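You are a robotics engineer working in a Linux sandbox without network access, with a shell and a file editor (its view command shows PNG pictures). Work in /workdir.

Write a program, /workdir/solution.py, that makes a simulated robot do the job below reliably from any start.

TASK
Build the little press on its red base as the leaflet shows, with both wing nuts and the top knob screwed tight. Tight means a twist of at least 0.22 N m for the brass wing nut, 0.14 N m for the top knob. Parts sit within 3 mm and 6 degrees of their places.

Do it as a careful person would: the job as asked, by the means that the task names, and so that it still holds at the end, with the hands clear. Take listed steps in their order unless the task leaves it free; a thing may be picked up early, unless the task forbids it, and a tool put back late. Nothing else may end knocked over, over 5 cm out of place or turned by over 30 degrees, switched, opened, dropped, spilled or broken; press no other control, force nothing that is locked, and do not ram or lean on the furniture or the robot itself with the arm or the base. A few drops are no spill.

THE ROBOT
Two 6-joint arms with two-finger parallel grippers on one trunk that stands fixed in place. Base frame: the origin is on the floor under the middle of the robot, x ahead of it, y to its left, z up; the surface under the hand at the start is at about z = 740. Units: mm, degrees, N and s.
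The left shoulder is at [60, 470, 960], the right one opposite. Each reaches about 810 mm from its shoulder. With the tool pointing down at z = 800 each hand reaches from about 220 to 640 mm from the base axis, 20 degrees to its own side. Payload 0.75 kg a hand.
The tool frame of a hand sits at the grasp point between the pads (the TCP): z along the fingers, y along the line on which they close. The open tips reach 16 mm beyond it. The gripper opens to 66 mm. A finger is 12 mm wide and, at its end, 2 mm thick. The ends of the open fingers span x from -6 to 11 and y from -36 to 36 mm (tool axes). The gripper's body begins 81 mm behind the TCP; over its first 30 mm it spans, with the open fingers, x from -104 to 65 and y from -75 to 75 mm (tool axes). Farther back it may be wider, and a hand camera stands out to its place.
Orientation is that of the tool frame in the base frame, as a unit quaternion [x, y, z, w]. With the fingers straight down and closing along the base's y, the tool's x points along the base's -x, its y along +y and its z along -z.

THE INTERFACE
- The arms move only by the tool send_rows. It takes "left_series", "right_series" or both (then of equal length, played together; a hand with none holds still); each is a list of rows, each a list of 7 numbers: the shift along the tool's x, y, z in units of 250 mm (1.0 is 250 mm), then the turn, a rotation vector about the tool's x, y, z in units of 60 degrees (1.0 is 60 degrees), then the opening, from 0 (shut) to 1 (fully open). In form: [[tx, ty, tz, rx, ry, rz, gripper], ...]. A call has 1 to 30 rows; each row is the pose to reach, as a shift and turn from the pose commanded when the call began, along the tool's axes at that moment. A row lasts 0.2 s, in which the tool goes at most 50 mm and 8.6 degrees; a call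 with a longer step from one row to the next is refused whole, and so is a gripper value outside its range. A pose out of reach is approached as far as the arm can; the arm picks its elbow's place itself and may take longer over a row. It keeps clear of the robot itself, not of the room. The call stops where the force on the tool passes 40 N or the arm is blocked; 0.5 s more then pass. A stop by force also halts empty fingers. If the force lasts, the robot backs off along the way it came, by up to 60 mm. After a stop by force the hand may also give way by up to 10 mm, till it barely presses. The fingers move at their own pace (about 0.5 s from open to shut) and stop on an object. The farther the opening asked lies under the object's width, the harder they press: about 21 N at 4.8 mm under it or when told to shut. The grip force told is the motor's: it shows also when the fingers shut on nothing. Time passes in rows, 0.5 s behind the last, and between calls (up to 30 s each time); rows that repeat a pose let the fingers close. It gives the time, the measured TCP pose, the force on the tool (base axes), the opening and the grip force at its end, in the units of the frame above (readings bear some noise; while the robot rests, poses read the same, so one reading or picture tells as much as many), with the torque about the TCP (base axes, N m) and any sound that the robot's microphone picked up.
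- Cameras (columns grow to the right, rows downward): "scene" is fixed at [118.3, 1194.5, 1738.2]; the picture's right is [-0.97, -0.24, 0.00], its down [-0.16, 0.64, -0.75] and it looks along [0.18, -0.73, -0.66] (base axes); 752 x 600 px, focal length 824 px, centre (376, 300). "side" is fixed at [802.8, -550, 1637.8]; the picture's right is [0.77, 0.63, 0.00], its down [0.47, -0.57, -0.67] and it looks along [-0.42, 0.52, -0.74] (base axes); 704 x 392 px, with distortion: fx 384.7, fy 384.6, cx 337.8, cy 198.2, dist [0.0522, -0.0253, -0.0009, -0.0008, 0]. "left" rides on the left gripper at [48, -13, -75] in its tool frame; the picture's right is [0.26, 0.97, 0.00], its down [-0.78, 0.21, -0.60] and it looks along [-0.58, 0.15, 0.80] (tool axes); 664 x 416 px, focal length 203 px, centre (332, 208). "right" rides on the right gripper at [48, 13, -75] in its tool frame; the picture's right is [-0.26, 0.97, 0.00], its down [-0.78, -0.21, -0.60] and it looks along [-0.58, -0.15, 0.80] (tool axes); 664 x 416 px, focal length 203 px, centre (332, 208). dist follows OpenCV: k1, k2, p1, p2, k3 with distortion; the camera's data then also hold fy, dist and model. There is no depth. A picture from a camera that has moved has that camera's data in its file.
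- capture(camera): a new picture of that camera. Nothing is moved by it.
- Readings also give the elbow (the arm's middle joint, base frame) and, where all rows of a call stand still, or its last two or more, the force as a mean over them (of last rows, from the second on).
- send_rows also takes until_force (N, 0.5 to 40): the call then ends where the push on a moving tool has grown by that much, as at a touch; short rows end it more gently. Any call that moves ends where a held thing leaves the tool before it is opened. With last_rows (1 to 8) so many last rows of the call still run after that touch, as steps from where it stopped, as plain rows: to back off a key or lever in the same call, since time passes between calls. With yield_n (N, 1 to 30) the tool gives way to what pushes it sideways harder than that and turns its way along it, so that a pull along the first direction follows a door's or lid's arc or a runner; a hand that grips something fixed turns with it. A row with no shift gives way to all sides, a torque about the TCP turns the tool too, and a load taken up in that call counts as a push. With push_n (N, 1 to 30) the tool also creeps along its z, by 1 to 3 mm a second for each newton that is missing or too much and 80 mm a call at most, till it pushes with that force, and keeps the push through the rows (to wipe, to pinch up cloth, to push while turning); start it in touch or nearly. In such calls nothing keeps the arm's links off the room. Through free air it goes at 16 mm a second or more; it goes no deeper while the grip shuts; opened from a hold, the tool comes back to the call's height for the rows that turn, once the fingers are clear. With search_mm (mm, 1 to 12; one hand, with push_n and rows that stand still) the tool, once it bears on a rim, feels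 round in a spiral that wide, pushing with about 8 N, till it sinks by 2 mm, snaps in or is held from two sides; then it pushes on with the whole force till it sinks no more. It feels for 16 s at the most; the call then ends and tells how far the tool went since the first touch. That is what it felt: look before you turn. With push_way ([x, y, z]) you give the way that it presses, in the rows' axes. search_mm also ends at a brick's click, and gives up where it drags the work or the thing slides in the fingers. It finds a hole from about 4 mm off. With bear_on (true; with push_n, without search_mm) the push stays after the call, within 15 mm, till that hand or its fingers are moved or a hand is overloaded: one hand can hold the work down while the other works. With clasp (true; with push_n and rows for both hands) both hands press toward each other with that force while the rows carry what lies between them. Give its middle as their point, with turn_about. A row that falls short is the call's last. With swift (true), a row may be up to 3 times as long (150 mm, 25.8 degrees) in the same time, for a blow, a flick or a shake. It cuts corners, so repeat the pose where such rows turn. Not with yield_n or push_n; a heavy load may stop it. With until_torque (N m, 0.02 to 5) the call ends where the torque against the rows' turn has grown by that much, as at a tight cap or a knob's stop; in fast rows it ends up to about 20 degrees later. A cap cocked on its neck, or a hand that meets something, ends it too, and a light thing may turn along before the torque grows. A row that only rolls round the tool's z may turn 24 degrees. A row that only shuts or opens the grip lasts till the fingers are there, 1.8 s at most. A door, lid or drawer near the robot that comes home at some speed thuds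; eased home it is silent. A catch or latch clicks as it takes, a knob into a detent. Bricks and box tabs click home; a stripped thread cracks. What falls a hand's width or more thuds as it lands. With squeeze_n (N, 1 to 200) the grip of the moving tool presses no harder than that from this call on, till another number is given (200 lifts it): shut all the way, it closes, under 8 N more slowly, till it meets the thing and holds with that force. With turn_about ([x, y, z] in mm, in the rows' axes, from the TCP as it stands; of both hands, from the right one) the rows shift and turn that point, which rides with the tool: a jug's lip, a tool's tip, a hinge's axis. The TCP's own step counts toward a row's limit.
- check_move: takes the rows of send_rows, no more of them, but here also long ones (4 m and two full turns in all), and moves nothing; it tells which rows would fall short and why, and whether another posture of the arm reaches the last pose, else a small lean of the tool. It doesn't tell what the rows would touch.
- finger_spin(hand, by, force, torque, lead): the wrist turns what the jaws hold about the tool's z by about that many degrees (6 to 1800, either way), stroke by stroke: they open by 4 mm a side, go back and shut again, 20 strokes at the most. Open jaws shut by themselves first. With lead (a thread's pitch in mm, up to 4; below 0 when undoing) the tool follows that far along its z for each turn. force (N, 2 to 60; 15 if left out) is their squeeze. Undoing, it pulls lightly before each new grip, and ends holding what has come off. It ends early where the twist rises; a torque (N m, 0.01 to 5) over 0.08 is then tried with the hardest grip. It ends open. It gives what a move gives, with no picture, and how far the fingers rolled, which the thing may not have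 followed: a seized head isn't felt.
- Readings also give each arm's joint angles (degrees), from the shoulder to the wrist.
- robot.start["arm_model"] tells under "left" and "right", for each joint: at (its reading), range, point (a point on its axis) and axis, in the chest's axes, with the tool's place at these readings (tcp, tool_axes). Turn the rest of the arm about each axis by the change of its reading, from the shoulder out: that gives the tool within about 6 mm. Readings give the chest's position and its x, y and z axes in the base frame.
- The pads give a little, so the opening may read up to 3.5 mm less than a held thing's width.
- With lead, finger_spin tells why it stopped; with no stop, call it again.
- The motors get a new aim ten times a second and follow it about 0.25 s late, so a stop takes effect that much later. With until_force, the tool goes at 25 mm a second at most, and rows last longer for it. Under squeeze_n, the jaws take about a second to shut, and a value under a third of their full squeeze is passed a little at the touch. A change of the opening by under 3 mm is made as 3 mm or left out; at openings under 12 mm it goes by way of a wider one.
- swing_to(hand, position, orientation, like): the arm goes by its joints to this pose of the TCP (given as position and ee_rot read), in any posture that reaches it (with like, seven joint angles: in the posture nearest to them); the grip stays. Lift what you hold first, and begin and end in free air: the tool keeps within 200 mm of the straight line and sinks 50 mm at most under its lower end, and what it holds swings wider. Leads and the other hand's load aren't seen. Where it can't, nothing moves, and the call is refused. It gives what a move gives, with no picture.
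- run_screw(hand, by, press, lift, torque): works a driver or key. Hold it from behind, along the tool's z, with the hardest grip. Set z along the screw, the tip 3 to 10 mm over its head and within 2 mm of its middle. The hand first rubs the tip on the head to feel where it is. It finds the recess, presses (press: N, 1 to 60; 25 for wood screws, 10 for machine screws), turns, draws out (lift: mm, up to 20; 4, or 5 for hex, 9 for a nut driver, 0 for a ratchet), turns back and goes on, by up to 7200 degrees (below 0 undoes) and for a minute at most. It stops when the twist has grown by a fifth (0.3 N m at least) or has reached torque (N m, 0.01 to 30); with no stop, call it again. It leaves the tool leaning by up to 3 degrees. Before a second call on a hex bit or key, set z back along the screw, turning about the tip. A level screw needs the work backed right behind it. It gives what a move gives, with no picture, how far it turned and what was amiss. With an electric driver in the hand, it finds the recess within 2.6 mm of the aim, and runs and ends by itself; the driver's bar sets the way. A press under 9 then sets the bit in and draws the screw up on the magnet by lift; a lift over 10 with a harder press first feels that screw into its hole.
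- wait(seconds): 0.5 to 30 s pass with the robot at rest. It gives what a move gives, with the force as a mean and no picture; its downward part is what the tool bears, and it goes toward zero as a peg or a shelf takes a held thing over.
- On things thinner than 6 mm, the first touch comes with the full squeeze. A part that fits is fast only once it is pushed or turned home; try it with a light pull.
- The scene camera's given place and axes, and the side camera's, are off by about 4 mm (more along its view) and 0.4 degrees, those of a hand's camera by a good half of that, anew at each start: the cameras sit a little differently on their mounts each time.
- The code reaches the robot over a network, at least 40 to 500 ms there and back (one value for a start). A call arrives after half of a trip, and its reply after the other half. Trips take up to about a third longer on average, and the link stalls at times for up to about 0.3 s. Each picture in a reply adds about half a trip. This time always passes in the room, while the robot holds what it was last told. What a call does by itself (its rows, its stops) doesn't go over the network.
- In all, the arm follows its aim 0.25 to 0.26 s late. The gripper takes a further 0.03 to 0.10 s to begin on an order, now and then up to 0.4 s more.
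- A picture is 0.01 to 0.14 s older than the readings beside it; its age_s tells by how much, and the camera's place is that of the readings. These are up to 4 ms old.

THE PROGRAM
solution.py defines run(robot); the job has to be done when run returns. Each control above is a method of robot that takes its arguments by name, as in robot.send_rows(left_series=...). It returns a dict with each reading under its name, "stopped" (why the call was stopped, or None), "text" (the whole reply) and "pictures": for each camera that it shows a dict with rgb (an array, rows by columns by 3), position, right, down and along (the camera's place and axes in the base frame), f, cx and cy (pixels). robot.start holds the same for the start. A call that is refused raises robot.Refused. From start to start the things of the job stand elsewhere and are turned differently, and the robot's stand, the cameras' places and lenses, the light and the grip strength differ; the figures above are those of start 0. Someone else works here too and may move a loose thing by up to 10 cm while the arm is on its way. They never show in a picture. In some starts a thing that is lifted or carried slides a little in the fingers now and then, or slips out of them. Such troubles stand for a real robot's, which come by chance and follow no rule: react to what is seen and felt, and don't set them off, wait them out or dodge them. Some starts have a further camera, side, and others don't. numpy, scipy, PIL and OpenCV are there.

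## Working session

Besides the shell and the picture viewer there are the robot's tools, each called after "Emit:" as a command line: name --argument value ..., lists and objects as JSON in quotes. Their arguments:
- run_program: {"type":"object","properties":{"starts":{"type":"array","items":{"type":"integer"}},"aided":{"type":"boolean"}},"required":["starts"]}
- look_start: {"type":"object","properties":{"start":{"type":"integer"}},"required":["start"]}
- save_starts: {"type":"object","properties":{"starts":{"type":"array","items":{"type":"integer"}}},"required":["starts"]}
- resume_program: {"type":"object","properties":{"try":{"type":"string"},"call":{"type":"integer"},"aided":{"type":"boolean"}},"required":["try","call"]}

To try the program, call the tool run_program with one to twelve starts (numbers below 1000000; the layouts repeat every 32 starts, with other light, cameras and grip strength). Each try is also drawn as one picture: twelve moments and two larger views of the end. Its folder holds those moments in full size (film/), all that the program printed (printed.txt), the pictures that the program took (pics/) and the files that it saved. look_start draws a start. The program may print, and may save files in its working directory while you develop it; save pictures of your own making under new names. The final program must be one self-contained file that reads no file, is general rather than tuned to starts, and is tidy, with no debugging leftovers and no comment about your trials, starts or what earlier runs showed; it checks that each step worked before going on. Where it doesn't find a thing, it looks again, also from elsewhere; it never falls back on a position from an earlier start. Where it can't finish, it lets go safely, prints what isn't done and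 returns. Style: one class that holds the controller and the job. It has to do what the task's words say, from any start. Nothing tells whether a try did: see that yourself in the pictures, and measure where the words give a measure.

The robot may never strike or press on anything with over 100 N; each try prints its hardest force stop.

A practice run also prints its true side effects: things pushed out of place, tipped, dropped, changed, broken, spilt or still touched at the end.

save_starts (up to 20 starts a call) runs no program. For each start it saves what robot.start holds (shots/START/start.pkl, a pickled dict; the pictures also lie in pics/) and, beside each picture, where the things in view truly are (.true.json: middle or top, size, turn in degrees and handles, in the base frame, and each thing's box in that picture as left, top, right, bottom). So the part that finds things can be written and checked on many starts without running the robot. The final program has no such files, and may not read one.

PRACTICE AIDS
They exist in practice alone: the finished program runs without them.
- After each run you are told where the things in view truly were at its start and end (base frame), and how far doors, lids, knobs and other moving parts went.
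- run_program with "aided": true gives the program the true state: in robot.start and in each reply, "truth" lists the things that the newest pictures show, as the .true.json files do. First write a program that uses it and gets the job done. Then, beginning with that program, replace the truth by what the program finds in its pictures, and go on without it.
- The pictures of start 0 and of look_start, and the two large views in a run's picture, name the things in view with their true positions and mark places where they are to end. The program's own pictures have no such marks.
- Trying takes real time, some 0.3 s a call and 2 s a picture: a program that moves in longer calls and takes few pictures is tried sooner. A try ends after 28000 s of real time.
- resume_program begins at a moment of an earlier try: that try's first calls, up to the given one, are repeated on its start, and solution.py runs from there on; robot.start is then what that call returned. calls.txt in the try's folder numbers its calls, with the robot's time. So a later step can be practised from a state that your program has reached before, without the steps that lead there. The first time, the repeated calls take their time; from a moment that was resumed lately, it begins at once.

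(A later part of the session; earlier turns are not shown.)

```bash
cd /workdir; cat dev/src/10_head.py dev/src/20_shapes.py
```

```text
"""Builds the little press on its red base.

Each arm is calibrated against the base with its hand camera. Every part is found
by its colours, measured by fitting a model of it to the edges in a picture, carried
(by way of the table where one grip cannot do it) and guided home by sight.
Lengths are in mm and angles in degrees; a pose is a 4 x 4 matrix.
"""
from functools import cache
from itertools import pairwise
from types import SimpleNamespace

import cv2
import numpy as np
from scipy.optimize import least_squares
from scipy.spatial import ConvexHull, cKDTree
from scipy.spatial.transform import Rotation

X, Y, Z = range(3)
TABLE_Z = 740.0


# ------------------------------------------------------------------ poses

def shift(x=0.0, y=0.0, z=0.0):
    offset = np.stack(np.broadcast_arrays(x, y, z), -1)
    pose = np.tile(np.eye(4), offset.shape[:-1] + (1, 1))
    pose[..., :3, 3] = offset
    return pose


def turn(axis, degrees):
    angle = np.radians(degrees)
    i, j = (axis + 1) % 3, (axis + 2) % 3
    pose = np.tile(np.eye(4), np.shape(angle) + (1, 1))
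    pose[..., i, i] = pose[..., j, j] = np.cos(angle)
    pose[..., j, i] = np.sin(angle)
    pose[..., i, j] = -np.sin(angle)
    return pose


def inverse(pose):
    return np.linalg.inv(pose)


def apply(pose, points):
    return np.asarray(points, float) @ np.swapaxes(pose[..., :3, :3], -1, -2) + (
        pose[:3, 3] if pose.ndim == 2 else pose[..., None, :3, 3])


def from_twist(twist):
    """The pose for a shift and a rotation vector."""
    pose = shift(*twist[:3])
    pose[:3, :3] = Rotation.from_rotvec(twist[3:], degrees=True).as_matrix()
    return pose


def to_twist(pose):
    spin = Rotation.from_matrix(pose[..., :3, :3]).as_rotvec(degrees=True)
    return np.concatenate([pose[..., :3, 3], spin], -1)


def from_axes(position, axes):
    pose = shift(*position)
    pose[:3, :3] = Rotation.from_matrix(np.transpose(axes)).as_matrix()
    return pose


def carry_over(pose):
    """The matrix that takes twists from the frame at pose into the frame it is given in."""
    axes = pose[:3, :3]
    lever = np.radians(np.cross(pose[:3, 3], axes.T).T)
    return np.block([[axes, lever], [np.zeros((3, 3)), axes]])


def spread(*sigmas):
    return np.diag(np.square(np.array(sigmas, float)))


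def yaw_of(pose):
    return np.degrees(np.arctan2(pose[1, 0], pose[0, 0]))


def tilt_of(pose):
    return np.degrees(np.arccos(np.clip(pose[..., 2, 2], -1, 1)))


def wrap(degrees, period=360):
    return (degrees + period / 2) % period - period / 2


# ------------------------------------------------------------------ the arms

DOWN = turn(Y, 180)
UPPER_ARM = shift(60, 0, 300)
FOREARM = shift(z=300)
HAND = shift(z=200)
FULL_GAP = 66.0
FINGERTIP = np.array([3.6, 0.0, 16.0])
JOINT_LOW = np.array([-120, -95, 26, -120, 14, -170])
JOINT_HIGH = np.array([120, 66, 165, 120, 121, 170])


def link_poses(joints):
    """Upper arm, forearm and tool, seen from the shoulder."""
    waist, shoulder, elbow, twist, pitch, roll = np.moveaxis(joints, -1, 0)
    upper = turn(Z, waist) @ turn(Y, shoulder)
    fore = upper @ UPPER_ARM @ turn(Y, elbow)
    return upper, fore, fore @ FOREARM @ turn(Z, twist) @ turn(Y, pitch) @ turn(Z, roll) @ HAND


def forward(joints):
    return link_poses(joints)[2]


def backward(tool):
    """The joint angles for tool poses seen from the shoulder; NaN where out of reach."""
    x, y, z = np.moveaxis((tool @ inverse(HAND))[..., :3, 3], -1, 0)
    upper, fore = np.linalg.norm(UPPER_ARM[:3, 3]), FOREARM[2, 3]
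    span = np.sqrt(x * x + y * y + z * z)
    line = np.degrees(np.arctan2(np.hypot(x, y), z))
    with np.errstate(invalid='ignore'):
        above = np.degrees(np.arccos((upper ** 2 + span ** 2 - fore ** 2) / (2 * upper * span)))
        below = np.degrees(np.arccos((fore ** 2 + span ** 2 - upper ** 2) / (2 * fore * span)))
    waist = np.degrees(np.arctan2(y, x))
    shoulder = line - above - np.degrees(np.arctan2(UPPER_ARM[0, 3], UPPER_ARM[2, 3]))
    wrist = turn(Y, -line - below) @ turn(Z, -waist) @ tool
    twist = np.degrees(np.arctan2(wrist[..., 1, 2], wrist[..., 0, 2]))
    roll = np.degrees(np.arctan2(wrist[..., 2, 1], -wrist[..., 2, 0]))
    return np.stack([waist, shoulder, line + below - shoulder, twist, tilt_of(wrist), roll], -1)


def room_in_joints(joints):
    """Degrees left to the nearest joint limit; below zero where the posture is not to be had."""
    room = np.minimum(joints - JOINT_LOW, JOINT_HIGH - joints).min(-1)
    return np.nan_to_num(room, nan=-99.0)


def joint_play(joints):
    """By how much each motor's aim leads its joint: the middle and half the width of that band."""
    upper, fore, tool = link_poses(joints)
    elbow, wrist = fore[:3, 3], (fore @ FOREARM)[:3, 3]
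    weights = [(0.7 * elbow, 7.8), ((elbow + wrist) / 2, 9.8), (0.6 * wrist + 0.4 * tool[:3, 3], 9.8)]
    pitch_axis = (fore @ turn(Z, joints[3]))[:3, Y]
    hinges = [(0, np.zeros(3), upper[:3, Y]), (1, elbow, upper[:3, Y]),
              (2, wrist, fore[:3, Z]), (2, wrist, pitch_axis)]
    load = np.zeros(6)
    load[1:5] = [sum(np.cross(at - pivot, (0, 0, -weight)) @ axis for at, weight in weights[first:]) / 1000
                 for first, pivot, axis in hinges]
    middle = -np.array([0, 0.12, 0.11, 0.9, 0.3, 0]) * load
    half = np.array([0.13, 0.15, 0.1, 0.13, 0.25, 0.12]) + np.array([0, 0.07, 0.1, 0.3, 0.1, 0]) * np.abs(load)
    return middle, half


# ------------------------------------------------------------------ models of the things

GROUND, RED, SHADE, WOOD, BRASS, BLACK, STEEL, FINGER = range(8)
PAINTS = np.array([[1, 1, 1], [.85, .28, .33], [.36, .07, .09], [1.05, .74, .55],
                   [.9, .66, .18], [.25, .27, .32], [1, 1, 1.15], [.3, .3, .36]])
OPPONENT = np.array([[.4, .45, .15], [1.3, -1.3, 0], [.7, .7, -1.4]], np.float32)


def box(x0, x1, y0, y1, z0, z1):
    return np.array([[x, y, z] for x in (x0, x1) for y in (y0, y1) for z in (z0, z1)], float)


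def lathe(profile, sides=24, x=0.0, y=0.0):
    angles = np.arange(sides) * 2 * np.pi / sides
    return np.array([[x + r * np.cos(a), y + r * np.sin(a), z] for r, z in profile for a in angles])


def rod(radius, z0, z1, sides=20, x=0.0, y=0.0):
    return lathe([(radius, z0), (radius, z1)], sides, x, y)


def arc(r0, r1, z0, z1, first, last, count):
    section = box(r0, r1, 0, 0, z0, z1)[[0, 1, 4, 5]]
    cuts = apply(turn(Z, np.linspace(first, last, count + 1)), section)
    return [np.vstack(pair) for pair in zip(cuts, cuts[1:])]


def make_shape(pieces, step=2.0):
    """A body of convex pieces, each (corners, paint) or (corners, top paint, side paint).

    Holds the planes of the faces, for casting rays, and points along the edges, for fitting.
    """
    planes, first, paint, samples = [], [], [], []
    for number, (corners, *paints) in enumerate(pieces):
        hull = ConvexHull(corners)
        alike = (np.abs(hull.equations[:, None] - hull.equations) * [1, 1, 1, .02]).max(2) < 2e-3
        faces, face_of = np.unique(alike.argmax(1), return_inverse=True)
        face_of = face_of + len(planes)
        first.append(len(planes))
        planes += list(hull.equations[faces])
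        paint += [paints[0] if plane[2] > .5 else paints[-1] for plane in hull.equations[faces]]
        for a, neighbours in enumerate(hull.neighbors):
            for opposite, b in enumerate(neighbours):
                if a < b and face_of[a] != face_of[b]:
                    start, end = corners[np.delete(hull.simplices[a], opposite)]
                    length = np.linalg.norm(end - start)
                    count = max(1, round(length / step))
                    samples += [[*(start + (end - start) * (k + .5) / count), *(end - start) / length,
                                 face_of[a], face_of[b], number] for k in range(count)]
    samples, planes = np.array(samples), np.array(planes, np.float32)
    faces = samples[:, 6:8].astype(int)
    return SimpleNamespace(
        pieces=[piece[0] for piece in pieces], corners=np.vstack([piece[0] for piece in pieces]),
        planes=planes, first=np.array(first), paint=np.array(paint),
        owner=np.repeat(np.arange(len(first)), np.diff(first + [len(planes)])),
        points=samples[:, :3], along=samples[:, 3:6], faces=faces, piece=samples[:, 8].astype(int),
        sharp=(planes[faces[:, 0], :3] * planes[faces[:, 1], :3]).sum(1) < .88)


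FLOOR_Z = 12.0
POST_Y = 88.0
STAVE_RADIUS = 50.0


def base_pieces():
    red = arc(69.5, 74.9, FLOOR_Z, 26.2, -172.5, 172.5, 16)
    for slot in range(0, 360, 72):
        red += arc(40.7, 44.7, FLOOR_Z, 19.3, slot - 26.2, slot + 26.2, 6)
        red += arc(55.1, 60.5, FLOOR_Z, 21.5, slot - 26.2, slot + 26.2, 6)
    steel = []
    for side in (-1, 1):
        red += [box(-15.7, 15.7, side * 65, side * 120.2, 0, 10),
                box(-97.5, -68.5, side * 9.2, side * 12.5, FLOOR_Z, 22.2)]
        steel += [rod(7, 10, 123.7, 16, y=side * POST_Y),
                  lathe([(3.3, 123.7), (3.3, 153), (1.8, 155)], 16, y=side * POST_Y)]
    return ([(piece, RED, SHADE) for piece in red] + [(piece, STEEL) for piece in steel]
            + [(rod(72.4, 0, FLOOR_Z, 32), SHADE), (box(-97.5, -68.5, -12.5, 12.5, 10, FLOOR_Z), SHADE)])


def stave_pieces():
    pieces = [(apply(turn(Z, angle), box(46.3, 54.3, -8.8, 8.8, 0, 80)), WOOD) for angle in (-22, 0, 22)]
    for z0, z1 in ((17.3, 24.6), (47, 57.6)):
        pieces += [(piece, BLACK) for piece in arc(53.5, 58, z0, z1, -31, 31, 8)]
    return [(corners - (STAVE_RADIUS, 0, 0), paint) for corners, paint in pieces]


def beam_pieces():
    holes = [(rod(4, 70.5, 71.55, 16, x=x), BLACK) for x in (-POST_Y, POST_Y)]
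    return holes + [(rod(43.3, 0, 11.5, 32), WOOD), (box(-105, 105, -16, 16, 50.3, 71.5), WOOD),
                    (rod(14.8, 11.5, 17.6), BLACK), (rod(6.5, 17.6, 90, 16), STEEL),
                    (rod(11, 71.5, 73), BRASS), (rod(8.7, 90, 92.5), STEEL),
                    (box(-4.7, 4.7, -4.7, 4.7, 92.5, 106), STEEL), (rod(2.5, 106, 115, 12), STEEL)]


def wheel_pieces():
    pieces = arc(37.1, 45, 0, 11.1, 0, 360, 24)
    for quarter in turn(Z, np.arange(4) * 90):
        pieces += [apply(quarter, box(5, 12, -12, 12, 0, 11.1)), apply(quarter, box(12, 38, -2.8, 2.8, 2.8, 8))]
    return [(piece, RED) for piece in pieces]


def nut_pieces():
    wing = [(7.3, 1), (16.6, 6.5), (20.3, 11.4), (20.8, 18.2), (17.3, 22.3), (12.6, 21.6), (8, 15.2)]
    return [(rod(8.5, 0, 11.3), BRASS)] + [
        (np.array([[side * x, y, z] for x, z in wing for y in (-1.5, 1.5)]), BRASS) for side in (-1, 1)]


def leaflet_pieces():
    cuts = [(y, 265 * (y + 96.5) / 193) for y in np.linspace(-96.5, 96.5, 17)]
    return [(np.array([[x, y, z - under] for x in (-210, 210) for y, z in pair for under in (0, 2)]), STEEL)
            for pair in pairwise(cuts)]


def finger_pieces(gap):
    root = [(18.7, y, -34.9) for y in (7.1, 24.6)]
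    wedge = ([(x, y, 16.2) for x in (-1.25, 8.5) for y in (0, 1.6)] + root
             + [(-26.1, y, -52.6) for y in (7, 23)] + [(x, y, -57.5) for x in (-22.7, 20.5) for y in (7.2, 24)])
    knuckle = root + [(17.8 + 9.9 * np.cos(a), y, -49.3 + 9.9 * np.sin(a))
                      for a in np.radians(np.arange(-90, 60, 20)) for y in (7.1, 26)]
    pieces = np.array(wedge), np.array(knuckle), box(-18.5, 20.5, 7.7, 23.7, -80, -57)
    return [((piece + (0, gap / 2, 0)) * (1, side, 1), FINGER) for side in (1, -1) for piece in pieces]


SHAPES = {
    'base': make_shape(base_pieces(), 2.5),
    'leaflet': make_shape(leaflet_pieces(), 10),
    'plate': make_shape([(rod(40, 0, 2, 40), STEEL), (rod(4, 2, 12, 16), STEEL), (rod(7.7, 12, 26), STEEL)], 1.5),
    'stave': make_shape(stave_pieces()),
    'hoop': make_shape([(piece, STEEL) for piece in arc(56.5, 59.7, 0, 16, 0, 360, 40)], 3),
    'beam': make_shape(beam_pieces()),
    'nut': make_shape(nut_pieces(), 1.0),
    'wheel': make_shape(wheel_pieces()),
    'knob': make_shape([(rod(13, 11.5, 22, 24), BLACK), (rod(7, 0, 11.5, 16), BRASS)], 1.0),
}
```

```bash
cd /workdir; cat dev/src/30_vision.py dev/src/35_find.py
```

```text
# ------------------------------------------------------------------ measuring in pictures

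def given_pose(picture):
    return from_axes(picture['position'], [picture[axis] for axis in ('right', 'down', 'along')])


def make_view(picture, pose):
    """A picture freed of distortion and colour cast, taken by a camera at pose."""
    rgb, focal = picture['rgb'], picture['f']
    centre = np.array([picture['cx'], picture['cy']]) - 0.5
    if picture.get('dist') is not None:
        lens, plain = (np.array([[focal, 0, centre[0]], [0, fy, centre[1]], [0, 0, 1]])
                       for fy in (picture.get('fy', focal), focal))
        rgb = cv2.undistort(rgb, lens, np.array(picture['dist']), None, plain)
    view = SimpleNamespace(rgb=rgb, focal=focal, centre=centre, size=np.array(rgb.shape[1::-1]), pose=pose,
                           hidden=np.zeros(rgb.shape[:2], np.uint8))
    x, y = np.mgrid[260:640:8, -600:600:8].reshape(2, -1)
    pixels, seen = pixels_of(view, apply(inverse(pose), np.c_[x, y, np.full(x.shape, TABLE_Z)]))
    colours = pick_pixels(rgb, pixels[seen]).astype(float)
    colours = colours[(colours.min(1) > 55) & (colours.min(1) > 0.6 * colours.max(1))]
    white = np.median(colours, 0) if len(colours) > 10 else np.array([150, 148, 132])
    view.white = white
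    view.tones = (rgb / white).astype(np.float32) @ OPPONENT.T
    return view


def project(view, points):
    return points[..., :2] / np.maximum(points[..., 2:], 1) * view.focal + view.centre


def pick_pixels(image, pixels):
    column, row = np.moveaxis(np.clip(pixels.round(), 0, np.array(image.shape[1::-1]) - 1).astype(int), -1, 0)
    return image[row, column]


def pixels_of(view, points):
    """Where points of the camera's frame lie in the picture, and which of them do so clear of the fingers."""
    pixels = project(view, points)
    inside = (points[..., 2] > 15) & ((pixels >= 2) & (pixels < view.size - 3)).all(-1)
    return pixels, inside & (pick_pixels(view.hidden, pixels) == 0)


def hide_fingers(view, mount, gap):
    for corners, _ in finger_pieces(gap):
        outline = project(view, apply(inverse(mount), corners)).round().astype(np.int32)
        cv2.fillConvexPoly(view.hidden, cv2.convexHull(outline), 1)
    view.hidden = cv2.dilate(view.hidden, np.ones((5, 5), np.uint8))


def cast_rays(shape, eye, rays):
    """How far each ray runs till it meets the shape, and the face that it meets."""
    height = (shape.planes[:, :3] @ eye + shape.planes[:, 3]).astype(np.float32)[:, None]
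    depth, face = np.full(len(rays), np.inf), np.zeros(len(rays), int)
    for start in range(0, len(rays), 500):
        some = slice(start, start + 500)
        slope = shape.planes[:, :3] @ rays[some].T.astype(np.float32)
        slope[slope == 0] = 1e-9
        crossing = -height / slope
        entering = np.where(slope < 0, crossing, -np.inf)
        enter = np.maximum.reduceat(entering, shape.first)
        leave = np.minimum.reduceat(np.where(slope > 0, crossing, np.inf), shape.first)
        enter[(enter > leave) | (enter < 0)] = np.inf
        depth[some] = enter.min(0)
        face[some] = np.where(shape.owner[:, None] == enter.argmin(0), entering, -np.inf).argmax(0)
    return depth, face


def trace(view, bodies, pixels):
    """What the pixels would show of bodies, a list of (shape, pose seen from the camera)."""
    count = len(pixels)
    rays = np.c_[(pixels - view.centre) / view.focal, np.ones(count)]
    hit = SimpleNamespace(depth=np.full(count, 1e6), paint=np.full(count, GROUND), normal=np.zeros((count, 3)),
                          body=np.full(count, -1), piece=np.full(count, -1))
    for number, (shape, pose) in enumerate(bodies):
        corners = project(view, apply(pose, shape.corners))
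        near = np.flatnonzero(((pixels >= corners.min(0)) & (pixels <= corners.max(0))).all(1))
        depth, face = cast_rays(shape, inverse(pose)[:3, 3], rays[near] @ pose[:3, :3])
        front = depth < hit.depth[near]
        near, face = near[front], face[front]
        hit.depth[near], hit.paint[near], hit.body[near] = depth[front], shape.paint[face], number
        hit.normal[near], hit.piece[near] = shape.planes[face, :3] @ pose[:3, :3].T, shape.owner[face]
    return hit


def expected_edges(view, shape, pose, others, most=1200):
    """The edge points of a shape that should show, with their directions and changes of colour."""
    facing = (shape.planes[:, :3] @ inverse(pose)[:3, 3] + shape.planes[:, 3] > 0)[shape.faces].sum(1)
    index = np.flatnonzero((facing == 1) | ((facing == 2) & shape.sharp))
    index = index[pixels_of(view, apply(pose, shape.points[index]))[1]]
    index = index[np.linspace(0, len(index) - 1, min(most, len(index))).astype(int)]
    points = apply(pose, shape.points[index])
    pixels, depth = project(view, points), points[:, 2]
    along = project(view, points + 0.1 * shape.along[index] @ pose[:3, :3].T) - pixels
    length = np.linalg.norm(along, axis=1) + 1e-12
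    across = along[:, ::-1] * (1, -1) / length[:, None]
    hit = trace(view, [(shape, pose), *others], np.vstack([pixels - across / 2, pixels + across / 2]))
    far, paint, body, piece = (np.reshape(a, (2, -1)) for a in (hit.depth, hit.paint, hit.body, hit.piece))
    normal = hit.normal.reshape(2, -1, 3)
    slack, stretch = 1 + 2.5 * depth / view.focal, length * 10 * depth / view.focal
    keep = ((body == 0) & (piece == shape.piece[index])).any(0) & (far.min(0) > depth - slack) & (stretch > 0.3)
    keep &= (paint[0] != paint[1]) | ((normal[0] * normal[1]).sum(1) < 0.85) | (np.ptp(far, axis=0) > slack + 2)
    keep &= (paint != SHADE).any(0)
    change = (PAINTS[paint[1]] - PAINTS[paint[0]]) @ OPPONENT.T
    change[(paint == STEEL).any(0)] = 0
    change /= np.linalg.norm(change, axis=1)[:, None] + 1e-9
    weight = np.where(paint[0] != paint[1], 1, 0.4) * np.minimum(1, stretch)
    return SimpleNamespace(points=points[keep], pixels=pixels[keep], across=across[keep],
                           change=change[keep], weight=weight[keep])


def edge_strength(edges, slopes):
    """How well colour slopes (per edge point, in the last but one axis) match what is expected."""
    return np.where(edges.change.any(1), (slopes * edges.change).sum(-1), np.linalg.norm(slopes, axis=-1))


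def find_edges(view, edges, reach):
    """How far across each expected edge the real one lies, in pixels, and how plain it is."""
    steps = np.arange(-reach - 1, reach + 1.01, 0.5)
    line = edges.pixels + edges.across * steps[:, None, None]
    beside = edges.across[:, ::-1] * (-1, 1)
    tones = sum(cv2.remap(view.tones, (line + k * beside).astype(np.float32), None, cv2.INTER_CUBIC,
                          borderMode=cv2.BORDER_REPLICATE) for k in (-1, 0, 1)) / 3
    strength = edge_strength(edges, tones[2:] - tones[:-2])
    before, here, after, steps = strength[:-2], strength[1:-1], strength[2:], steps[2:-2]
    peak = (here >= after) & (here > before) & (here > 0.015) & (pick_pixels(view.hidden, line[2:-2]) == 0)
    merit = peak * np.sqrt(np.abs(here)) * np.exp(-0.5 * (steps[:, None] / (0.7 * reach)) ** 2)
    best = merit.argmax(0), np.arange(merit.shape[1])
    before, here, after = before[best], here[best], after[best]
    fine = 0.25 * np.clip((before - after) / np.minimum(before - 2 * here + after, -1e-9), -1, 1)
    return steps[best[0]] + fine, peak[best] * here ** 2 / (here ** 2 + 0.06 ** 2)


def edge_slopes(view, edges, pose):
    """By how many pixels each edge moves across itself per twist of the shape in its own frame."""
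    points, depth = edges.points, edges.points[:, 2:]
    pull = np.c_[edges.across, -(edges.across * points[:, :2]).sum(1, keepdims=True) / depth] * view.focal / depth
    return np.c_[pull @ pose[:3, :3], np.radians(np.cross(points - pose[:3, 3], pull)) @ pose[:3, :3]]


def best_slide(view, edges, slides):
    """Of the given shifts in the camera's frame, the one that lays the edges best on the picture's."""
    some = np.linspace(0, len(edges.weight) - 1, min(200, len(edges.weight))).astype(int)
    edges = SimpleNamespace(**{name: values[some] for name, values in vars(edges).items()})
    smooth = cv2.GaussianBlur(view.tones, (0, 0), 1.0)
    pixels = project(view, edges.points + slides[:, None]).astype(np.float32)
    slopes = sum(cv2.remap(cv2.Sobel(smooth, -1, 1 - k, k) / 8, pixels, None, cv2.INTER_NEAREST)
                 * edges.across[:, k:k + 1].astype(np.float32) for k in (0, 1))
    merit = np.tanh(edge_strength(edges, slopes) / 0.08) * (pick_pixels(view.hidden, pixels) == 0)
    return slides[(merit @ edges.weight).argmax()]


def fit_shape(view, shape, guess, doubt, others=(), search=0.0, reaches=(5, 3, 2, 2)):
    """Fits a shape to a picture, from a guess with covariance doubt (for twists in the shape's frame).

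    All poses are in the base frame. The guess is first slid by up to search mm across the line of sight.
    """
    from_base = inverse(view.pose)
    others = [(other, from_base @ pose) for other, pose in others]
    guess = pose = from_base @ guess
    fit = SimpleNamespace(pose=view.pose @ guess, quality=0.0, weight=0.0, knowledge=np.zeros((6, 6)))
    edges = expected_edges(view, shape, pose, others)
    if search and len(edges.weight) >= 8:
        middle = edges.points.mean(0)
        steps = np.arange(-search, search + 0.01, max(search / 18, 1.2 * middle[2] / view.focal))
        pose = shift(*best_slide(view, edges, np.stack(np.meshgrid(steps, steps), -1).reshape(-1, 2)
                                 @ np.linalg.svd(middle[None])[2][1:])) @ pose
        edges = expected_edges(view, shape, pose, others)
    prior = inverse(doubt)
    for number, reach in enumerate(reaches):
        if number:
            edges = expected_edges(view, shape, pose, others)
        if len(edges.weight) < 8:
            return fit
        offsets, plainness = find_edges(view, edges, reach)
        slopes, home, step = edge_slopes(view, edges, pose), to_twist(inverse(pose) @ guess), np.zeros(6)
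        for _ in range(6):
            weight = edges.weight * plainness / (1 + ((offsets - slopes @ step) / (0.3 * reach)) ** 2) ** 2
            knowledge = slopes.T @ (slopes * weight[:, None])
            step = np.linalg.solve(knowledge + prior, slopes.T @ (weight * offsets) + prior @ home)
        pose = pose @ from_twist(step)
    agreement = plainness * np.exp(-0.5 * ((offsets - slopes @ step) / 0.7) ** 2)
    fit.pose, fit.knowledge, fit.weight = view.pose @ pose, knowledge, edges.weight.sum()
    fit.quality = agreement @ edges.weight / fit.weight
    return fit


def fit_mount(picture, mount, gap):
    """Where the hand camera truly sits on the tool, from the look of the fingers."""
    view = make_view(picture, given_pose(picture))
    view.pose = mount
    fingers = make_shape(finger_pieces(gap), 1.5)
    edges = expected_edges(view, fingers, inverse(mount), ())
    edges.weight = edges.weight * edges.change.any(1)
    slide = best_slide(view, edges, np.mgrid[-6:6.1:0.6, -6:6.1:0.6, -10:10.1:1].reshape(3, -1).T)
    lever = carry_over(mount)
    fit = fit_shape(view, fingers, shift(*mount[:3, :3] @ slide), lever @ spread(2, 2, 2, .2, .2, .2) @ lever.T,
                    reaches=(6, 4, 3, 2, 2))
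    return inverse(fit.pose) @ mount, fit.quality


# ------------------------------------------------------------------ finding things

def find_base(views):
    x, y = np.mgrid[250:700:3, -400:400:3]
    score = np.zeros(x.shape, np.float32)
    disc = np.hypot(*np.mgrid[-93:94:3, -93:94:3])
    kernel = (disc < 72) / (disc < 72).sum() - 0.5 * (disc > 80) / (disc > 80).sum()
    for view in views:
        pixels, seen = pixels_of(view, apply(inverse(view.pose), np.stack([x, y, np.full(x.shape, TABLE_Z + 18)], -1)))
        c = np.log(pick_pixels(view.rgb, pixels) / view.white + 0.05)
        red = np.clip((c[..., 0] - c[..., 1] - 0.35 - np.maximum(c[..., 1] - c[..., 2], 0)) / 0.25, 0, 1) * seen
        score += cv2.filter2D(red.astype(np.float32), -1, kernel)
    best = np.unravel_index(score.argmax(), score.shape)
    return shift(x[best], y[best], TABLE_Z), score.max() / len(views)
```

```bash
cd /workdir; cat dev/src/40_room.py dev/src/50_plan.py
```

```text
# ------------------------------------------------------------------ room to move

MAP_CORNER, MAP_CELL, MAP_SIZE = np.array([100, -900]), 2.0, np.array([450, 900])
MARGINS = np.array([0, 2, 4, 6, 9, 12, 16, 22])
ROBOT_STAND = [box(0, 175, -680, 680, 0, 835), rod(95, 0, 1000, x=60, y=470), rod(95, 0, 1000, x=60, y=-470)]


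def height_map(bodies):
    """For each of the margins, the height above which a point keeps that far from all bodies."""
    heights = np.full(MAP_SIZE, TABLE_Z - 7, np.float32)
    pieces = ROBOT_STAND + [apply(pose, piece) for shape, pose in bodies for piece in shape.pieces]
    for corners in sorted(pieces, key=lambda corners: corners[:, 2].max()):
        cells = ((corners[:, :2] - MAP_CORNER) / MAP_CELL)[:, ::-1]
        cv2.fillConvexPoly(heights, cv2.convexHull((cells * 16).round().astype(np.int32)),
                           float(corners[:, 2].max()), shift=4)
    layers = []
    for margin in MARGINS:
        size = 2 * int(margin / MAP_CELL) + 1
        layers.append(cv2.dilate(heights, cv2.getStructuringElement(cv2.MORPH_ELLIPSE, (size, size))) + margin)
    return np.stack(layers, -1).astype(np.int16)


def clearance(layers, points):
    """How far each cloud of points (the last but one axis) keeps from the bodies; -2 if it meets one."""
    cells = np.clip(((points[..., :2] - MAP_CORNER) / MAP_CELL + 0.5).astype(int), 0, MAP_SIZE - 1)
    clear = (points[..., 2:].astype(np.int16) >= layers[cells[..., 0], cells[..., 1]]).all(-2).sum(-1)
    return np.r_[-2, MARGINS][clear]


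def thinned(points, step):
    return points[np.unique((points / step).round(), axis=0, return_index=True)[1]]


def grid_in(x0, x1, y0, y1, z0, z1, step):
    """Points all over the surface of a box."""
    bounds = np.array([[x0, x1], [y0, y1], [z0, z1]], float)
    axes = [np.linspace(low, high, int(np.ceil((high - low) / step)) + 1) for low, high in bounds]
    points = np.stack(np.meshgrid(*axes), -1).reshape(-1, 3)
    return points[(points[:, :, None] == bounds).any((1, 2))]


ONE_FINGER = make_shape(finger_pieces(0)[:2], 8).points
ONE_FINGER = np.vstack([thinned(ONE_FINGER, 6), box(-1.25, 8.5, 0, 1.6, 16, 16)[::2]])
HAND_BODY = np.vstack([grid_in(-48, 23, -79, 79, -105, -72, 18), grid_in(23, 69, -30, 30, -99, -64, 18),
                       grid_in(-114, -48, -26, 26, -138, -84, 20), grid_in(-40, 36, -36, 36, -230, -130, 36)])
FOREARM_BODY = grid_in(-42, 42, -42, 42, 60, 330, 42)


def hand_points(gap):
    finger = ONE_FINGER + np.multiply.outer(gap / 2, [[0, 1, 0]])
    body = np.broadcast_to(HAND_BODY, finger.shape[:-2] + HAND_BODY.shape)
    return np.concatenate([finger, finger * (1, -1, 1), body], -2)


def arm_clearance(arm, joints, points, layers):
    """The clearance of the forearm and of points that ride with the tool, for each posture."""
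    _, fore, tool = link_poses(joints + arm.offsets)
    return np.minimum(clearance(layers, apply(arm.stand @ tool, points)),
                      clearance(layers, apply(arm.stand @ fore, FOREARM_BODY)))


def tool_pose(arm, joints=None):
    return arm.stand @ forward((arm.joints if joints is None else joints) + arm.offsets)


def joints_for(arm, tool):
    return backward(inverse(arm.stand) @ tool) - arm.offsets


def straight(arm, start, goal):
    """The postures along a straight line between two tool poses."""
    way, spin = goal[:3, 3] - start[:3, 3], to_twist(inverse(start) @ goal)[3:]
    count = int(max(np.linalg.norm(way) / 25, np.linalg.norm(spin) / 7)) + 1
    poses = [shift(*way * k) @ start @ from_twist(np.r_[0, 0, 0, spin * k]) for k in np.arange(1, count + 1) / count]
    path = joints_for(arm, np.array(poses))
    if room_in_joints(path).min() < -14:
        raise Setback('out of reach')
    return path


def find_path(arm, goal, points, layers):
    """Postures that lead from where the arm is to the goal posture through free air, or None."""
    def near(joints):
        tool = tool_pose(arm, joints)
        inward = (arm.shoulder[:3, 3] - tool[:3, 3]) * (1, 1, 0)
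        inward /= np.linalg.norm(inward)
        tools = [shift(*inward * back + (0, 0, up)) @ tool for up in (25, 60, 110, 170) for back in (0, 50, 130)]
        drawn_in = [(joints[0], *posture, joints[5]) for posture in ((-20, 105, 0, 90), (-5, 85, 0, 65))]
        postures = np.vstack([joints_for(arm, np.array(tools)), drawn_in])
        return [joints, *postures[room_in_joints(postures) > -7]]

    def length(a, b):
        return np.linalg.norm((a - b) * (9, 9, 7, 4, 4, 1.5))

    @cache
    def cost(a, b):
        span = length(nodes[a], nodes[b])
        postures = np.linspace(nodes[a], nodes[b], int(span / 12) + 2)[1:]
        clear = arm_clearance(arm, postures, points, layers)
        tools = tool_pose(arm, postures)
        aside = np.min([np.linalg.norm(tools[:, :2, 3] - end[:2, 3], axis=1) for end in ends], 0)
        low = np.maximum(TABLE_Z + 100 - apply(tools, points)[..., 2].min(1), 0) * (aside > 60)
        return span + 60 * (span > 0) + span * np.mean(np.square(22 - clear) / 8 + low / 15 + 1e3 * (clear < 0))

    ends = tool_pose(arm), tool_pose(arm, goal)
    nodes = near(arm.joints)
    middle = len(nodes)
    nodes += near(goal)
    routes = [(0, a, b, middle) for a in range(middle) for b in range(middle, len(nodes))]
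    best, least = None, np.inf
    for span, route in sorted((sum(length(nodes[a], nodes[b]) for a, b in pairwise(route)), route) for route in routes):
        if span >= least:
            break
        total = 0
        for a, b in pairwise(route):
            total += cost(a, b) if total < least else 0
        if total < least:
            best, least = route, total
    return [nodes[b] for a, b in pairwise(best) if a != b] if least < 4e4 else None


# ------------------------------------------------------------------ grasps and plans

PAD = np.array([3.6, 0.0, 11.0])
RELAY_COST = 5.0
NUT_LYING = shift(z=8.8) @ turn(X, 90) @ shift(z=-11.5)
NUT_ON_EDGE = shift(y=-8.5) @ turn(X, 18) @ shift(y=8.5)


def around(angles, x=0.0, z=0.0):
    """Places at radius x and height z whose y lies along the radius."""
    return turn(Z, np.array(angles, float)) @ shift(x, 0, z) @ turn(Z, -90)


def grasp_family(places, width, most_lean, cost=0.0, final=True):
    """Tool poses that close along the y of the places. Only final ones are true enough to fit a part with."""
    leans = np.unique(np.linspace(-most_lean, most_lean, 2 * round(most_lean / 10.5) + 1))
    return [(place @ turn(Z, half) @ turn(Y, lean) @ DOWN @ shift(*-PAD), width, cost, final)
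            for place in places for half in (0, 180) for lean in leans]


def make_kind(name, period, lift, spare, grasps, stands=((np.eye(4), np.eye(4)),)):
    """period: the turn after which the part fits again; lift: how high over its place it is brought in;
    spare: how much wider than the part the fingers open; stands: how it is set down and then comes to rest."""
    shape = SHAPES[name]
    points = thinned(shape.points, 9)
    grasps = [grasp for grasp in grasps if cKDTree(points).query(apply(grasp[0], HAND_BODY))[0].min() > 12]
    poses, widths, costs, final = (np.array(column) for column in zip(*grasps))
    return SimpleNamespace(name=name, shape=shape, points=points, radius=np.hypot(*points[:, :2].T).max(),
                           turns=turn(Z, np.arange(0, 360, period)), lift=lift, spare=spare, stands=np.array(stands),
                           grasps=poses, widths=widths, costs=costs, final=final)


HALF_ROUND = range(0, 180, 30)
KINDS = {kind.name: kind for kind in (
    make_kind('plate', 15, 35, 24, grasp_family(around(HALF_ROUND, z=18), 15.4, 52)),
    make_kind('stave', 360, 30, 20, grasp_family(shift(-STAVE_RADIUS) @ around([0], 50.3, 70), 8, 70)
              + grasp_family(shift(-STAVE_RADIUS) @ around([-22, 22], 50.3, 70), 8, 70, 0.7)
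              + grasp_family([shift(-3.5, 0, 70)], 57, 63, 4, False)),
    make_kind('hoop', 20, 40, 20, grasp_family(around(range(0, 360, 20), 58.1, 13), 3.2, 42)),
    make_kind('beam', 180, 45, 24, grasp_family(around([90], z=59), 32, 63)
              + grasp_family(around(HALF_ROUND, z=82), 13, 63, 2, False)),
    make_kind('nut', 15, 25, 16, grasp_family(around([0], z=14.5), 41.5, 135)
              + grasp_family([shift(side * 15.5, 0, 14.5) @ turn(X, -90) @ turn(Z, side * 30) for side in (-1, 1)],
                             14, 52, 3, False),
              ((np.eye(4), np.eye(4)), (NUT_LYING, NUT_LYING), (NUT_ON_EDGE, np.eye(4)))),
    make_kind('wheel', 90, 35, 18, grasp_family(around([a + b for a in (22, 45, 68) for b in range(0, 360, 90)], 41, 7), 8, 50)),
    make_kind('knob', 15, 25, 20, grasp_family(around(HALF_ROUND, z=18), 26, 52)))}


def station_costs(arm, tools, gaps, lift, layers, leeway):
    """How awkward each tool pose is, with the way up from it; infinite where it is not to be had."""
    joints = joints_for(arm, tools)
    room = np.minimum(room_in_joints(joints), room_in_joints(joints_for(arm, shift(z=lift) @ tools)))
    lean = 180 - tilt_of(tools)
    costs = np.where((room >= -5) & (lean < 75), np.square(np.maximum(10 - room, 0) / 7) + np.square(lean / 30), np.inf)
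    open_ones = np.flatnonzero(np.isfinite(costs))
    gaps, joints = np.broadcast_to(gaps, costs.shape).ravel(), joints.reshape(-1, 6)
    for first in range(0, len(open_ones), 300):
        some = open_ones[first:first + 300]
        clear = arm_clearance(arm, joints[some], hand_points(gaps[some]), layers)
        costs.ravel()[some] += np.where(clear < 0, np.inf, 12 * np.square(np.maximum(1 - clear / leeway, 0)))
    return costs


def grasp_costs(arms, kind, poses, spare, lift, layers, leeway=8):
    """The cost of each grasp on a part at each of the poses: poses by arms by grasps."""
    tools, gaps = poses[:, None] @ kind.grasps, np.minimum(kind.widths + spare, FULL_GAP)
    return np.stack([station_costs(arm, tools, gaps, lift, layers, leeway) for arm in arms], 1)


def free_spots(kind, layers, count=12):
    """Poses on the table, spread out, at which a part may be set down."""
    taken = (layers[..., 0] > TABLE_Z).astype(np.uint8)
    free = cv2.distanceTransform(1 - taken, cv2.DIST_L2, 3) * MAP_CELL - kind.radius
    spots = np.mgrid[290:580:10, -420:421:10].reshape(2, -1).T
    spots = spots[spots[:, 0] > 265 + min(kind.radius, 60)]
    free = free[tuple(((spots - MAP_CORNER) / MAP_CELL).astype(int).T)]
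    merit = np.where(free > 14, np.minimum(free, 45) - np.abs(spots[:, 1]) / 12 - spots[:, 0] / 20, -np.inf)
    chosen = []
    while len(chosen) < count and np.isfinite(merit.max()):
        chosen.append(spots[merit.argmax()])
        merit[np.linalg.norm(spots - chosen[-1], axis=1) < 85] = -np.inf
    yaws = np.arange(0, 360, 30) if len(kind.grasps) < 100 else np.arange(0, 360, 72)
    return np.array([shift(*spot, TABLE_Z) @ turn(Z, yaw) for spot in chosen for yaw in yaws]).reshape(-1, 4, 4)


def plan_carry(arms, part, goals, at_goals, layers, relays):
    """The first leg of the best way to bring a part to one of the goals, whose grasp costs are given."""
    kind = part.kind
    at_start = grasp_costs(arms, kind, part.pose[None], kind.spare, 15, layers)[0] + kind.costs + part.shunned
    direct = np.where(kind.final & (tilt_of(part.pose) < 10), at_goals, np.inf)
    targets, rests, onward = goals, goals, direct
    if relays and RELAY_COST + at_start.min() < (at_start + direct).min():
        spots = free_spots(kind, layers)
        puts, stands = (np.concatenate([spots @ stand for stand in kind.stands[:, k]]) for k in (0, 1))
        at_puts = grasp_costs(arms, kind, puts, kind.spare, 15, layers)
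        at_stands = at_puts[np.abs(stands[:, None] - puts).sum((2, 3)).argmin(1)] + kind.costs
        finish = np.where(kind.final & (tilt_of(stands) < 10)[:, None, None], at_goals.min(0), np.inf)
        via = np.full(at_puts.shape, np.inf)
        for _ in range(3):
            rest = (at_stands + np.minimum(finish, via.min(0, initial=np.inf))).min((1, 2), keepdims=True)
            via = at_puts + rest + RELAY_COST
        targets, rests, onward = (np.concatenate(both) for both in ((goals, puts), (goals, stands), (direct, via)))
    total = at_start + onward
    target, arm, grasp = np.unravel_index(total.argmin(), total.shape)
    return SimpleNamespace(part=part, cost=total.min(), arm=arms[arm], choice=(arm, grasp), grasp=kind.grasps[grasp],
                           width=kind.widths[grasp], target=targets[target], rest=rests[target],
                           final=target < len(goals))
```

```bash
cd /workdir; cat dev/src/60_control.py dev/src/65_hands.py
```

```text
# ------------------------------------------------------------------ the controller and the job

PARKED = np.array([28.0, -28, 113, 0, 95, 0])


class Setback(Exception):
    """A step that did not work."""


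class PressBuilder:
    def __init__(self, robot):
        self.robot = robot
        self.arms = [self.make_arm(side, robot.start) for side in ('left', 'right')]
        self.base = self.leaflet = None
        self.parts = []

    # -------------------------------------------------------------- arms and their calibration

    @staticmethod
    def read_pose(reply, side):
        pose = shift(*reply[side + '_position'])
        pose[:3, :3] = Rotation.from_quat(reply[side + '_ee_rot']).as_matrix()
        return pose

    def make_arm(self, side, start):
        shoulder = shift(*np.add(start['chest position'], start['arm_model'][side]['point'][1]))
        tool, picture, gap = self.read_pose(start, side), start['pictures'][side], start[side + '_finger_gap']
        given_mount = inverse(tool) @ given_pose(picture)
        mount, _ = fit_mount(picture, given_mount, gap)
        joints = backward(inverse(shoulder) @ tool)
        return SimpleNamespace(
            side=side, sign=np.sign(shoulder[1, 3]), shoulder=shoulder, given_mount=given_mount, seen_mount=mount,
            stand=shoulder, offsets=np.zeros(6), mount=mount, errors=np.zeros(15), sightings=[],
            joints=joints, aim=joints + joint_play(joints)[0], gap=gap, opening=1.0, reply=start,
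            held=None, grip=None, parked=False)

    def calibrate(self, arm):
        """Fits the joints' zeros, the arm's stand and the camera's turn to all sightings of the base."""
        joints, seen, weights = (np.array(column) for column in zip(*arm.sightings))
        usual = np.array([1.5, 1.5, 1.5, 3, 2, 2, 7, 7, 5, .5, .5, .1, .2, .2, .2])

        def misfit(errors):
            arm.offsets, arm.stand = errors[:6], arm.shoulder @ from_twist(errors[6:12])
            arm.mount = shift(*FINGERTIP) @ from_twist(np.r_[0, 0, 0, errors[12:]]) @ shift(*-FINGERTIP) @ arm.seen_mount
            gaps = to_twist(inverse(self.base) @ tool_pose(arm, joints) @ arm.mount @ seen)
            gaps = np.einsum('nij,nj->ni', weights, gaps)
            return np.r_[(gaps / (1 + np.square(gaps).sum(1, keepdims=True) / 200) ** 0.25).ravel(), errors / usual]

        arm.errors = least_squares(misfit, arm.errors, x_scale=usual, max_nfev=20).x
        misfit(arm.errors)

    # -------------------------------------------------------------- moving

    def send(self, arm, aims, hold=0, quick_roll=False, **options):
        """Plays the motors' aims as rows. Returns why the arm stopped short, or None."""
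        poses, last = [], arm.aim
        for aim in aims:
            for count in range(1, 200):
                steps = forward(np.linspace(last, aim, count + 1))
                strides = to_twist(inverse(steps[:-1]) @ steps[1:])
                if (np.linalg.norm(strides[:, :3], axis=1).max() < 45
                        and np.linalg.norm(strides[:, 3:], axis=1).max() < (22 if quick_roll else 8.3)):
                    break
            poses += list(steps[1:])
            last = aim
        poses += poses[-1:] * hold
        origin = forward(arm.aim)
        for first in range(0, len(poses), 30):
            twists = to_twist(inverse(origin) @ np.array(poses[first:first + 30])) / np.repeat([250, 60], 3)
            rows = [[*map(float, twist), float(arm.opening)] for twist in twists]
            self.take_readings(arm, self.robot.send_rows(**{arm.side + '_series': rows}, **options))
            if arm.reply['stopped']:
                arm.aim = arm.joints.copy()
                return arm.reply['stopped']
            origin = poses[first + len(rows) - 1]
        arm.aim = last
        return None

    def take_readings(self, arm, reply):
        arm.reply, arm.gap = reply, reply[arm.side + '_finger_gap']
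        arm.joints = backward(inverse(arm.shoulder) @ self.read_pose(reply, arm.side))

    def drive(self, arm, path, free=True, ease=False, **options):
        """Takes the joints along a path, leading each by the play that its friction leaves.

        With ease the motors end in the middle of their play, so that the tool pushes on nothing.
        """
        middle, half = joint_play(arm.joints)
        side = np.clip((arm.aim - arm.joints - middle) / half, -1, 1)
        aims, last = [], arm.joints
        for joints in path:
            side = np.clip(side + 4 * (joints - last), -1, 1)
            middle, half = joint_play(joints)
            aims.append(joints + middle + side * half * (not ease))
            last = joints
        stopped = self.send(arm, aims, **options)
        if free and not stopped and not ease:
            arm.aim = arm.aim + 0.4 * (arm.joints - last)
        return stopped

    @staticmethod
    def set_opening(arm, gap):
        """Has the fingers go to this gap with the next move."""
        arm.opening = float(np.clip(gap / FULL_GAP, 0, 1))

    def set_gap(self, arm, gap, **options):
        self.set_opening(arm, gap)
        self.send(arm, [arm.aim], **options)

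    def look(self, arm):
        picture = self.robot.capture(camera=arm.side)['pictures'][arm.side]
        joints = backward(inverse(arm.shoulder) @ given_pose(picture) @ inverse(arm.given_mount))
        arm.joints = joints
        view = make_view(picture, tool_pose(arm) @ arm.mount)
        hide_fingers(view, arm.mount, arm.gap)
        return view

    def sight_base(self, arm, view, others=()):
        """Measures the base in a hand's picture and refines that arm's calibration with it."""
        known = len(arm.sightings) >= 3
        fit = fit_shape(view, SHAPES['base'], self.base, spread(20, 20, 20, 5, 5, 5), others,
                        search=8 if known else 50, reaches=(4, 3, 2, 2) if known else (10, 7, 5, 3, 2, 2))
        if fit.quality > 0.4 and fit.weight > 200:
            seen = inverse(view.pose) @ fit.pose
            lever = carry_over(inverse(seen))
            doubt = inverse(fit.knowledge + 1e-3 * np.eye(6)) + lever @ spread(.4, .4, .4, .1, .1, .1) @ lever.T
            arm.sightings.append((arm.joints, seen, inverse(np.linalg.cholesky(doubt))))
            self.calibrate(arm)
            view.pose = tool_pose(arm) @ arm.mount
            fit.pose = view.pose @ seen
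        return fit

    # -------------------------------------------------------------- getting about

    def bodies(self, *without):
        """The shapes and poses of all that stands on the table."""
        parts = [(part.kind.shape, part.pose) for part in self.parts
                 if not any(part is other for other in (*without, *(arm.held for arm in self.arms)))]
        return [(SHAPES['base'], self.base), (SHAPES['leaflet'], self.leaflet), *parts]

    def travel(self, arm, tool, *without):
        """Takes the tool to a pose through free air, with the other arm out of the way."""
        for other in self.arms:
            if other is not arm:
                self.park(other)
        self.go_round(arm, joints_for(arm, tool), height_map(self.bodies(*without)))
        arm.parked = False

    def park(self, arm):
        if not arm.parked:
            self.go_round(arm, PARKED * (arm.sign, 1, 1, 1, 1, arm.sign), height_map(self.bodies()))
            arm.parked = True

    def go_round(self, arm, joints, layers):
        points = hand_points(arm.gap)
        if arm.held:
            points = np.vstack([points, apply(arm.grip, arm.held.kind.points)])
        path = find_path(arm, joints, points, layers) if room_in_joints(joints) > -8 else None
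        if path is None:
            raise Setback('no free way')
        if self.drive(arm, path, hold=1):
            raise Setback('stopped on the way: ' + arm.reply['stopped'])

    def slide(self, arm, *goals, **options):
        """Takes the tool through poses along straight lines."""
        path = [arm.joints]
        for goal in goals:
            path += list(straight(arm, tool_pose(arm, path[-1]), goal))
        if self.drive(arm, path[1:], **options):
            raise Setback('stopped on the way: ' + arm.reply['stopped'])

    def nudge(self, arm, ways, spin=np.zeros(3), point=FINGERTIP):
        """Shifts the aim by each of the ways in turn, and turns it about a point of the tool."""
        aim = forward(arm.aim)
        pivot = apply(aim, point)
        turned = from_twist(np.r_[pivot, spin]) @ shift(*-pivot) @ aim
        aims = backward(shift(*np.reshape(ways, (-1, 3)).T) @ turned)
        if np.isnan(aims).any():
            raise Setback('out of reach')
        if self.send(arm, aims):
            raise Setback('stopped on the way: ' + arm.reply['stopped'])

    @staticmethod
    def miss(arm, goal, point):
        tool = tool_pose(arm)
        return apply(goal, point) - apply(tool, point), to_twist(goal @ inverse(tool))[3:]

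    def settle(self, arm, goal, within, point=FINGERTIP, tries=6):
        """Brings the tool to a pose from above, till a point of it is that near sideways."""
        for _ in range(tries):
            way, spin = self.miss(arm, goal, point)
            if np.hypot(*way[:2]) < within and -within - 0.6 < way[2] < within + 1.5 and np.linalg.norm(spin) < within + 0.3:
                break
            if way[2] > 4 or np.hypot(*way[:2]) > 6 or way[2] < -10 or np.linalg.norm(spin) > 3:
                self.slide(arm, *[shift(z=up) @ goal for up in ((12, 4) if way[2] > -8 else (4,))])
            else:
                self.nudge(arm, (*0.8 * way[:2], min(0.7 * way[2], 0)), 0.6 * spin, point)

    def lower(self, arm, goal, point, entry, slack=0.0):
        """Lowers the tool till it bears on something, steering while it is higher over goal than entry.

        Returns how high over goal it stays.
        """
        way, spin = self.miss(arm, goal, point)
        while way[2] < 6 and slack < (4 if arm.reply[arm.side + '_contact_force'][2] > 7.5 else 9):
            gain, before = 0.6 * (-way[2] > entry + 1), way[2]
            self.nudge(arm, (*gain * way[:2], -2.5), gain * spin, point)
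            way, spin = self.miss(arm, goal, point)
            slack = max(slack + 2.5 + before - way[2], 0)
        return -way[2]

    def wiggle(self, arm, radius, twist=0.0, point=FINGERTIP):
        angles = np.arange(1, 17) * np.pi / 4
        radii = radius * np.minimum(1, np.linspace(0.4, 1.4, 16))
        self.nudge(arm, np.vstack([np.c_[radii * np.cos(angles), radii * np.sin(angles), 0 * angles], np.zeros(3)]))

    # -------------------------------------------------------------- looking

    def view_poses(self, arm, point, ranges=(170, 230), height=0.0):
        """Free tool poses that have a point in view, and what each costs."""
        tools = np.array([shift(*point) @ turn(Z, yaw) @ turn(Y, lean) @ DOWN @ shift(-15, 0, -away)
                          for yaw in range(0, 360, 30) for lean in (-40, -25, -10, 10, 25, 40) for away in ranges])
        costs = station_costs(arm, tools, FULL_GAP, 0, height_map(self.bodies()), 22)
        usable = (costs < 4) & (tools[:, 2, 3] > TABLE_Z + height)
        return tools[usable], costs[usable]

    def calibrate_on_base(self, arm, count=5):
        tools, costs = self.view_poses(arm, apply(self.base, (0, 0, 40)), (190, 240), 215)
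        joints = joints_for(arm, tools)
        apart = np.full(len(tools), 90.0)
        for _ in range(count + 3):
            best = (apart - 12 * costs).argmax()
            apart = np.minimum(apart, np.linalg.norm((joints - joints[best]) * (1, 1, 1, 1, 1, .5), axis=1))
            self.travel(arm, tools[best])
            self.sight_base(arm, self.look(arm), self.bodies()[2:])
            if len(arm.sightings) >= count:
                return
        if len(arm.sightings) < 3:
            raise Setback('the base cannot be made out')

    def measure(self, view, part, doubt, search=0.0):
        """Fits a part to a picture, doubt being given along the base's axes. Keeps the result if it is sound."""
        level = np.kron(np.eye(2), part.pose[:3, :3].T)
        fit = fit_shape(view, part.kind.shape, part.pose, level @ doubt @ level.T, self.bodies(part)[:1] + self.bodies(part)[2:],
                        search, (7, 5, 3, 2, 2) if search else (5, 3, 2, 2))
        fit.sound = fit.quality > 0.3 and fit.weight > 12
        if fit.sound:
            part.pose = fit.pose
        return fit

    def measure_held(self, arm, view):
        part, tool = arm.held, view.pose @ inverse(arm.mount)
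        part.pose = tool @ arm.grip
        lever = np.kron(np.eye(2), part.pose[:3, :3]) @ carry_over(inverse(arm.grip) @ shift(*PAD))
        fit = self.measure(view, part, lever @ spread(2, .7, 2, 2, 5, 3) @ lever.T, 5)
        arm.grip = inverse(tool) @ part.pose
        return fit

    # -------------------------------------------------------------- taking and setting down

    def pick_up(self, plan):
        arm, part = plan.arm, plan.part
        away = 95 if part.kind.name == 'beam' else 60
        self.set_opening(arm, FULL_GAP)
        self.travel(arm, part.pose @ plan.grasp @ shift(z=-away))
        if not self.measure(self.look(arm), part, spread(6, 6, 3, .7, .7, 10), 20).sound:
            raise Setback('not where it was')
        self.set_opening(arm, plan.width + part.kind.spare)
        self.slide(arm, part.pose @ plan.grasp @ shift(z=-25))
        self.measure(self.look(arm), part, spread(2, 2, 2, .7, .7, 4))
        self.settle(arm, part.pose @ plan.grasp, 1.0)
        self.set_gap(arm, 0, hold=2)
        if not plan.width - 5 < arm.gap < plan.width + 3:
            raise Setback('missed the grip')
        arm.held, arm.grip = part, inverse(tool_pose(arm)) @ part.pose
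        self.slide(arm, shift(z=18) @ tool_pose(arm))
        self.measure_held(arm, self.look(arm))

    def let_go(self, arm, gap, away=45):
        part = arm.held
        part.pose = tool_pose(arm) @ arm.grip
        self.drive(arm, [arm.joints], ease=True)
        self.set_gap(arm, gap, hold=1)
        arm.held = None
        self.slide(arm, tool_pose(arm) @ shift(z=-away))

    def set_down(self, plan):
        arm, part = plan.arm, plan.part
        self.travel(arm, shift(z=25) @ plan.target @ inverse(arm.grip))
        self.measure_held(arm, self.look(arm))
        goal = plan.target @ inverse(arm.grip)
        self.slide(arm, shift(z=6) @ goal)
        self.lower(arm, goal, arm.grip[:3, 3], 3)
        self.let_go(arm, plan.width + part.kind.spare, 95 if part.kind.name == 'beam' else 45)
        part.pose = plan.rest
        self.measure(self.look(arm), part, spread(4, 4, 3, .7, .7, 8), 12)

    def sight_place(self, arm, target):
        """Looks at the held part and at the base. Returns the tool pose that puts the part at target."""
        view = self.look(arm)
        self.measure_held(arm, view)
        others = self.bodies()[2:] + [(arm.held.kind.shape, arm.held.pose)]
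        fit = fit_shape(view, SHAPES['base'], self.base, spread(.7, .7, .7, .15, .15, .15), others, reaches=(3, 2, 2))
        self.note(view, fit)
        if fit.quality > 0.3:
            target = fit.pose @ inverse(self.base) @ target
        return target @ inverse(arm.grip)

    def note(self, view, fit):
        pass

    def bring_in(self, plan, entry, foot):
        """Lowers a held part into its place, which it enters at that height with its point foot."""
        arm = plan.arm
        self.travel(arm, shift(z=plan.part.kind.lift) @ plan.target @ inverse(arm.grip))
        for attempt in range(4):
            goal = self.sight_place(arm, plan.target)
            self.slide(arm, *[shift(z=entry + up) @ goal for up in (20, 11)])
            goal = self.sight_place(arm, plan.target)
            point = apply(arm.grip, foot)
            self.settle(arm, shift(z=entry + 6) @ goal, 0.8, point, 3)
            left = self.lower(arm, goal, point, entry)
            for radius in (2, 3.5):
                if left > 2.5:
                    self.wiggle(arm, radius)
                    left = self.lower(arm, goal, point, -99 if False else 99, 2)
            if left < 2.5:
                return
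            self.slide(arm, shift(z=entry + 12) @ goal)
        raise Setback('does not go in')
```

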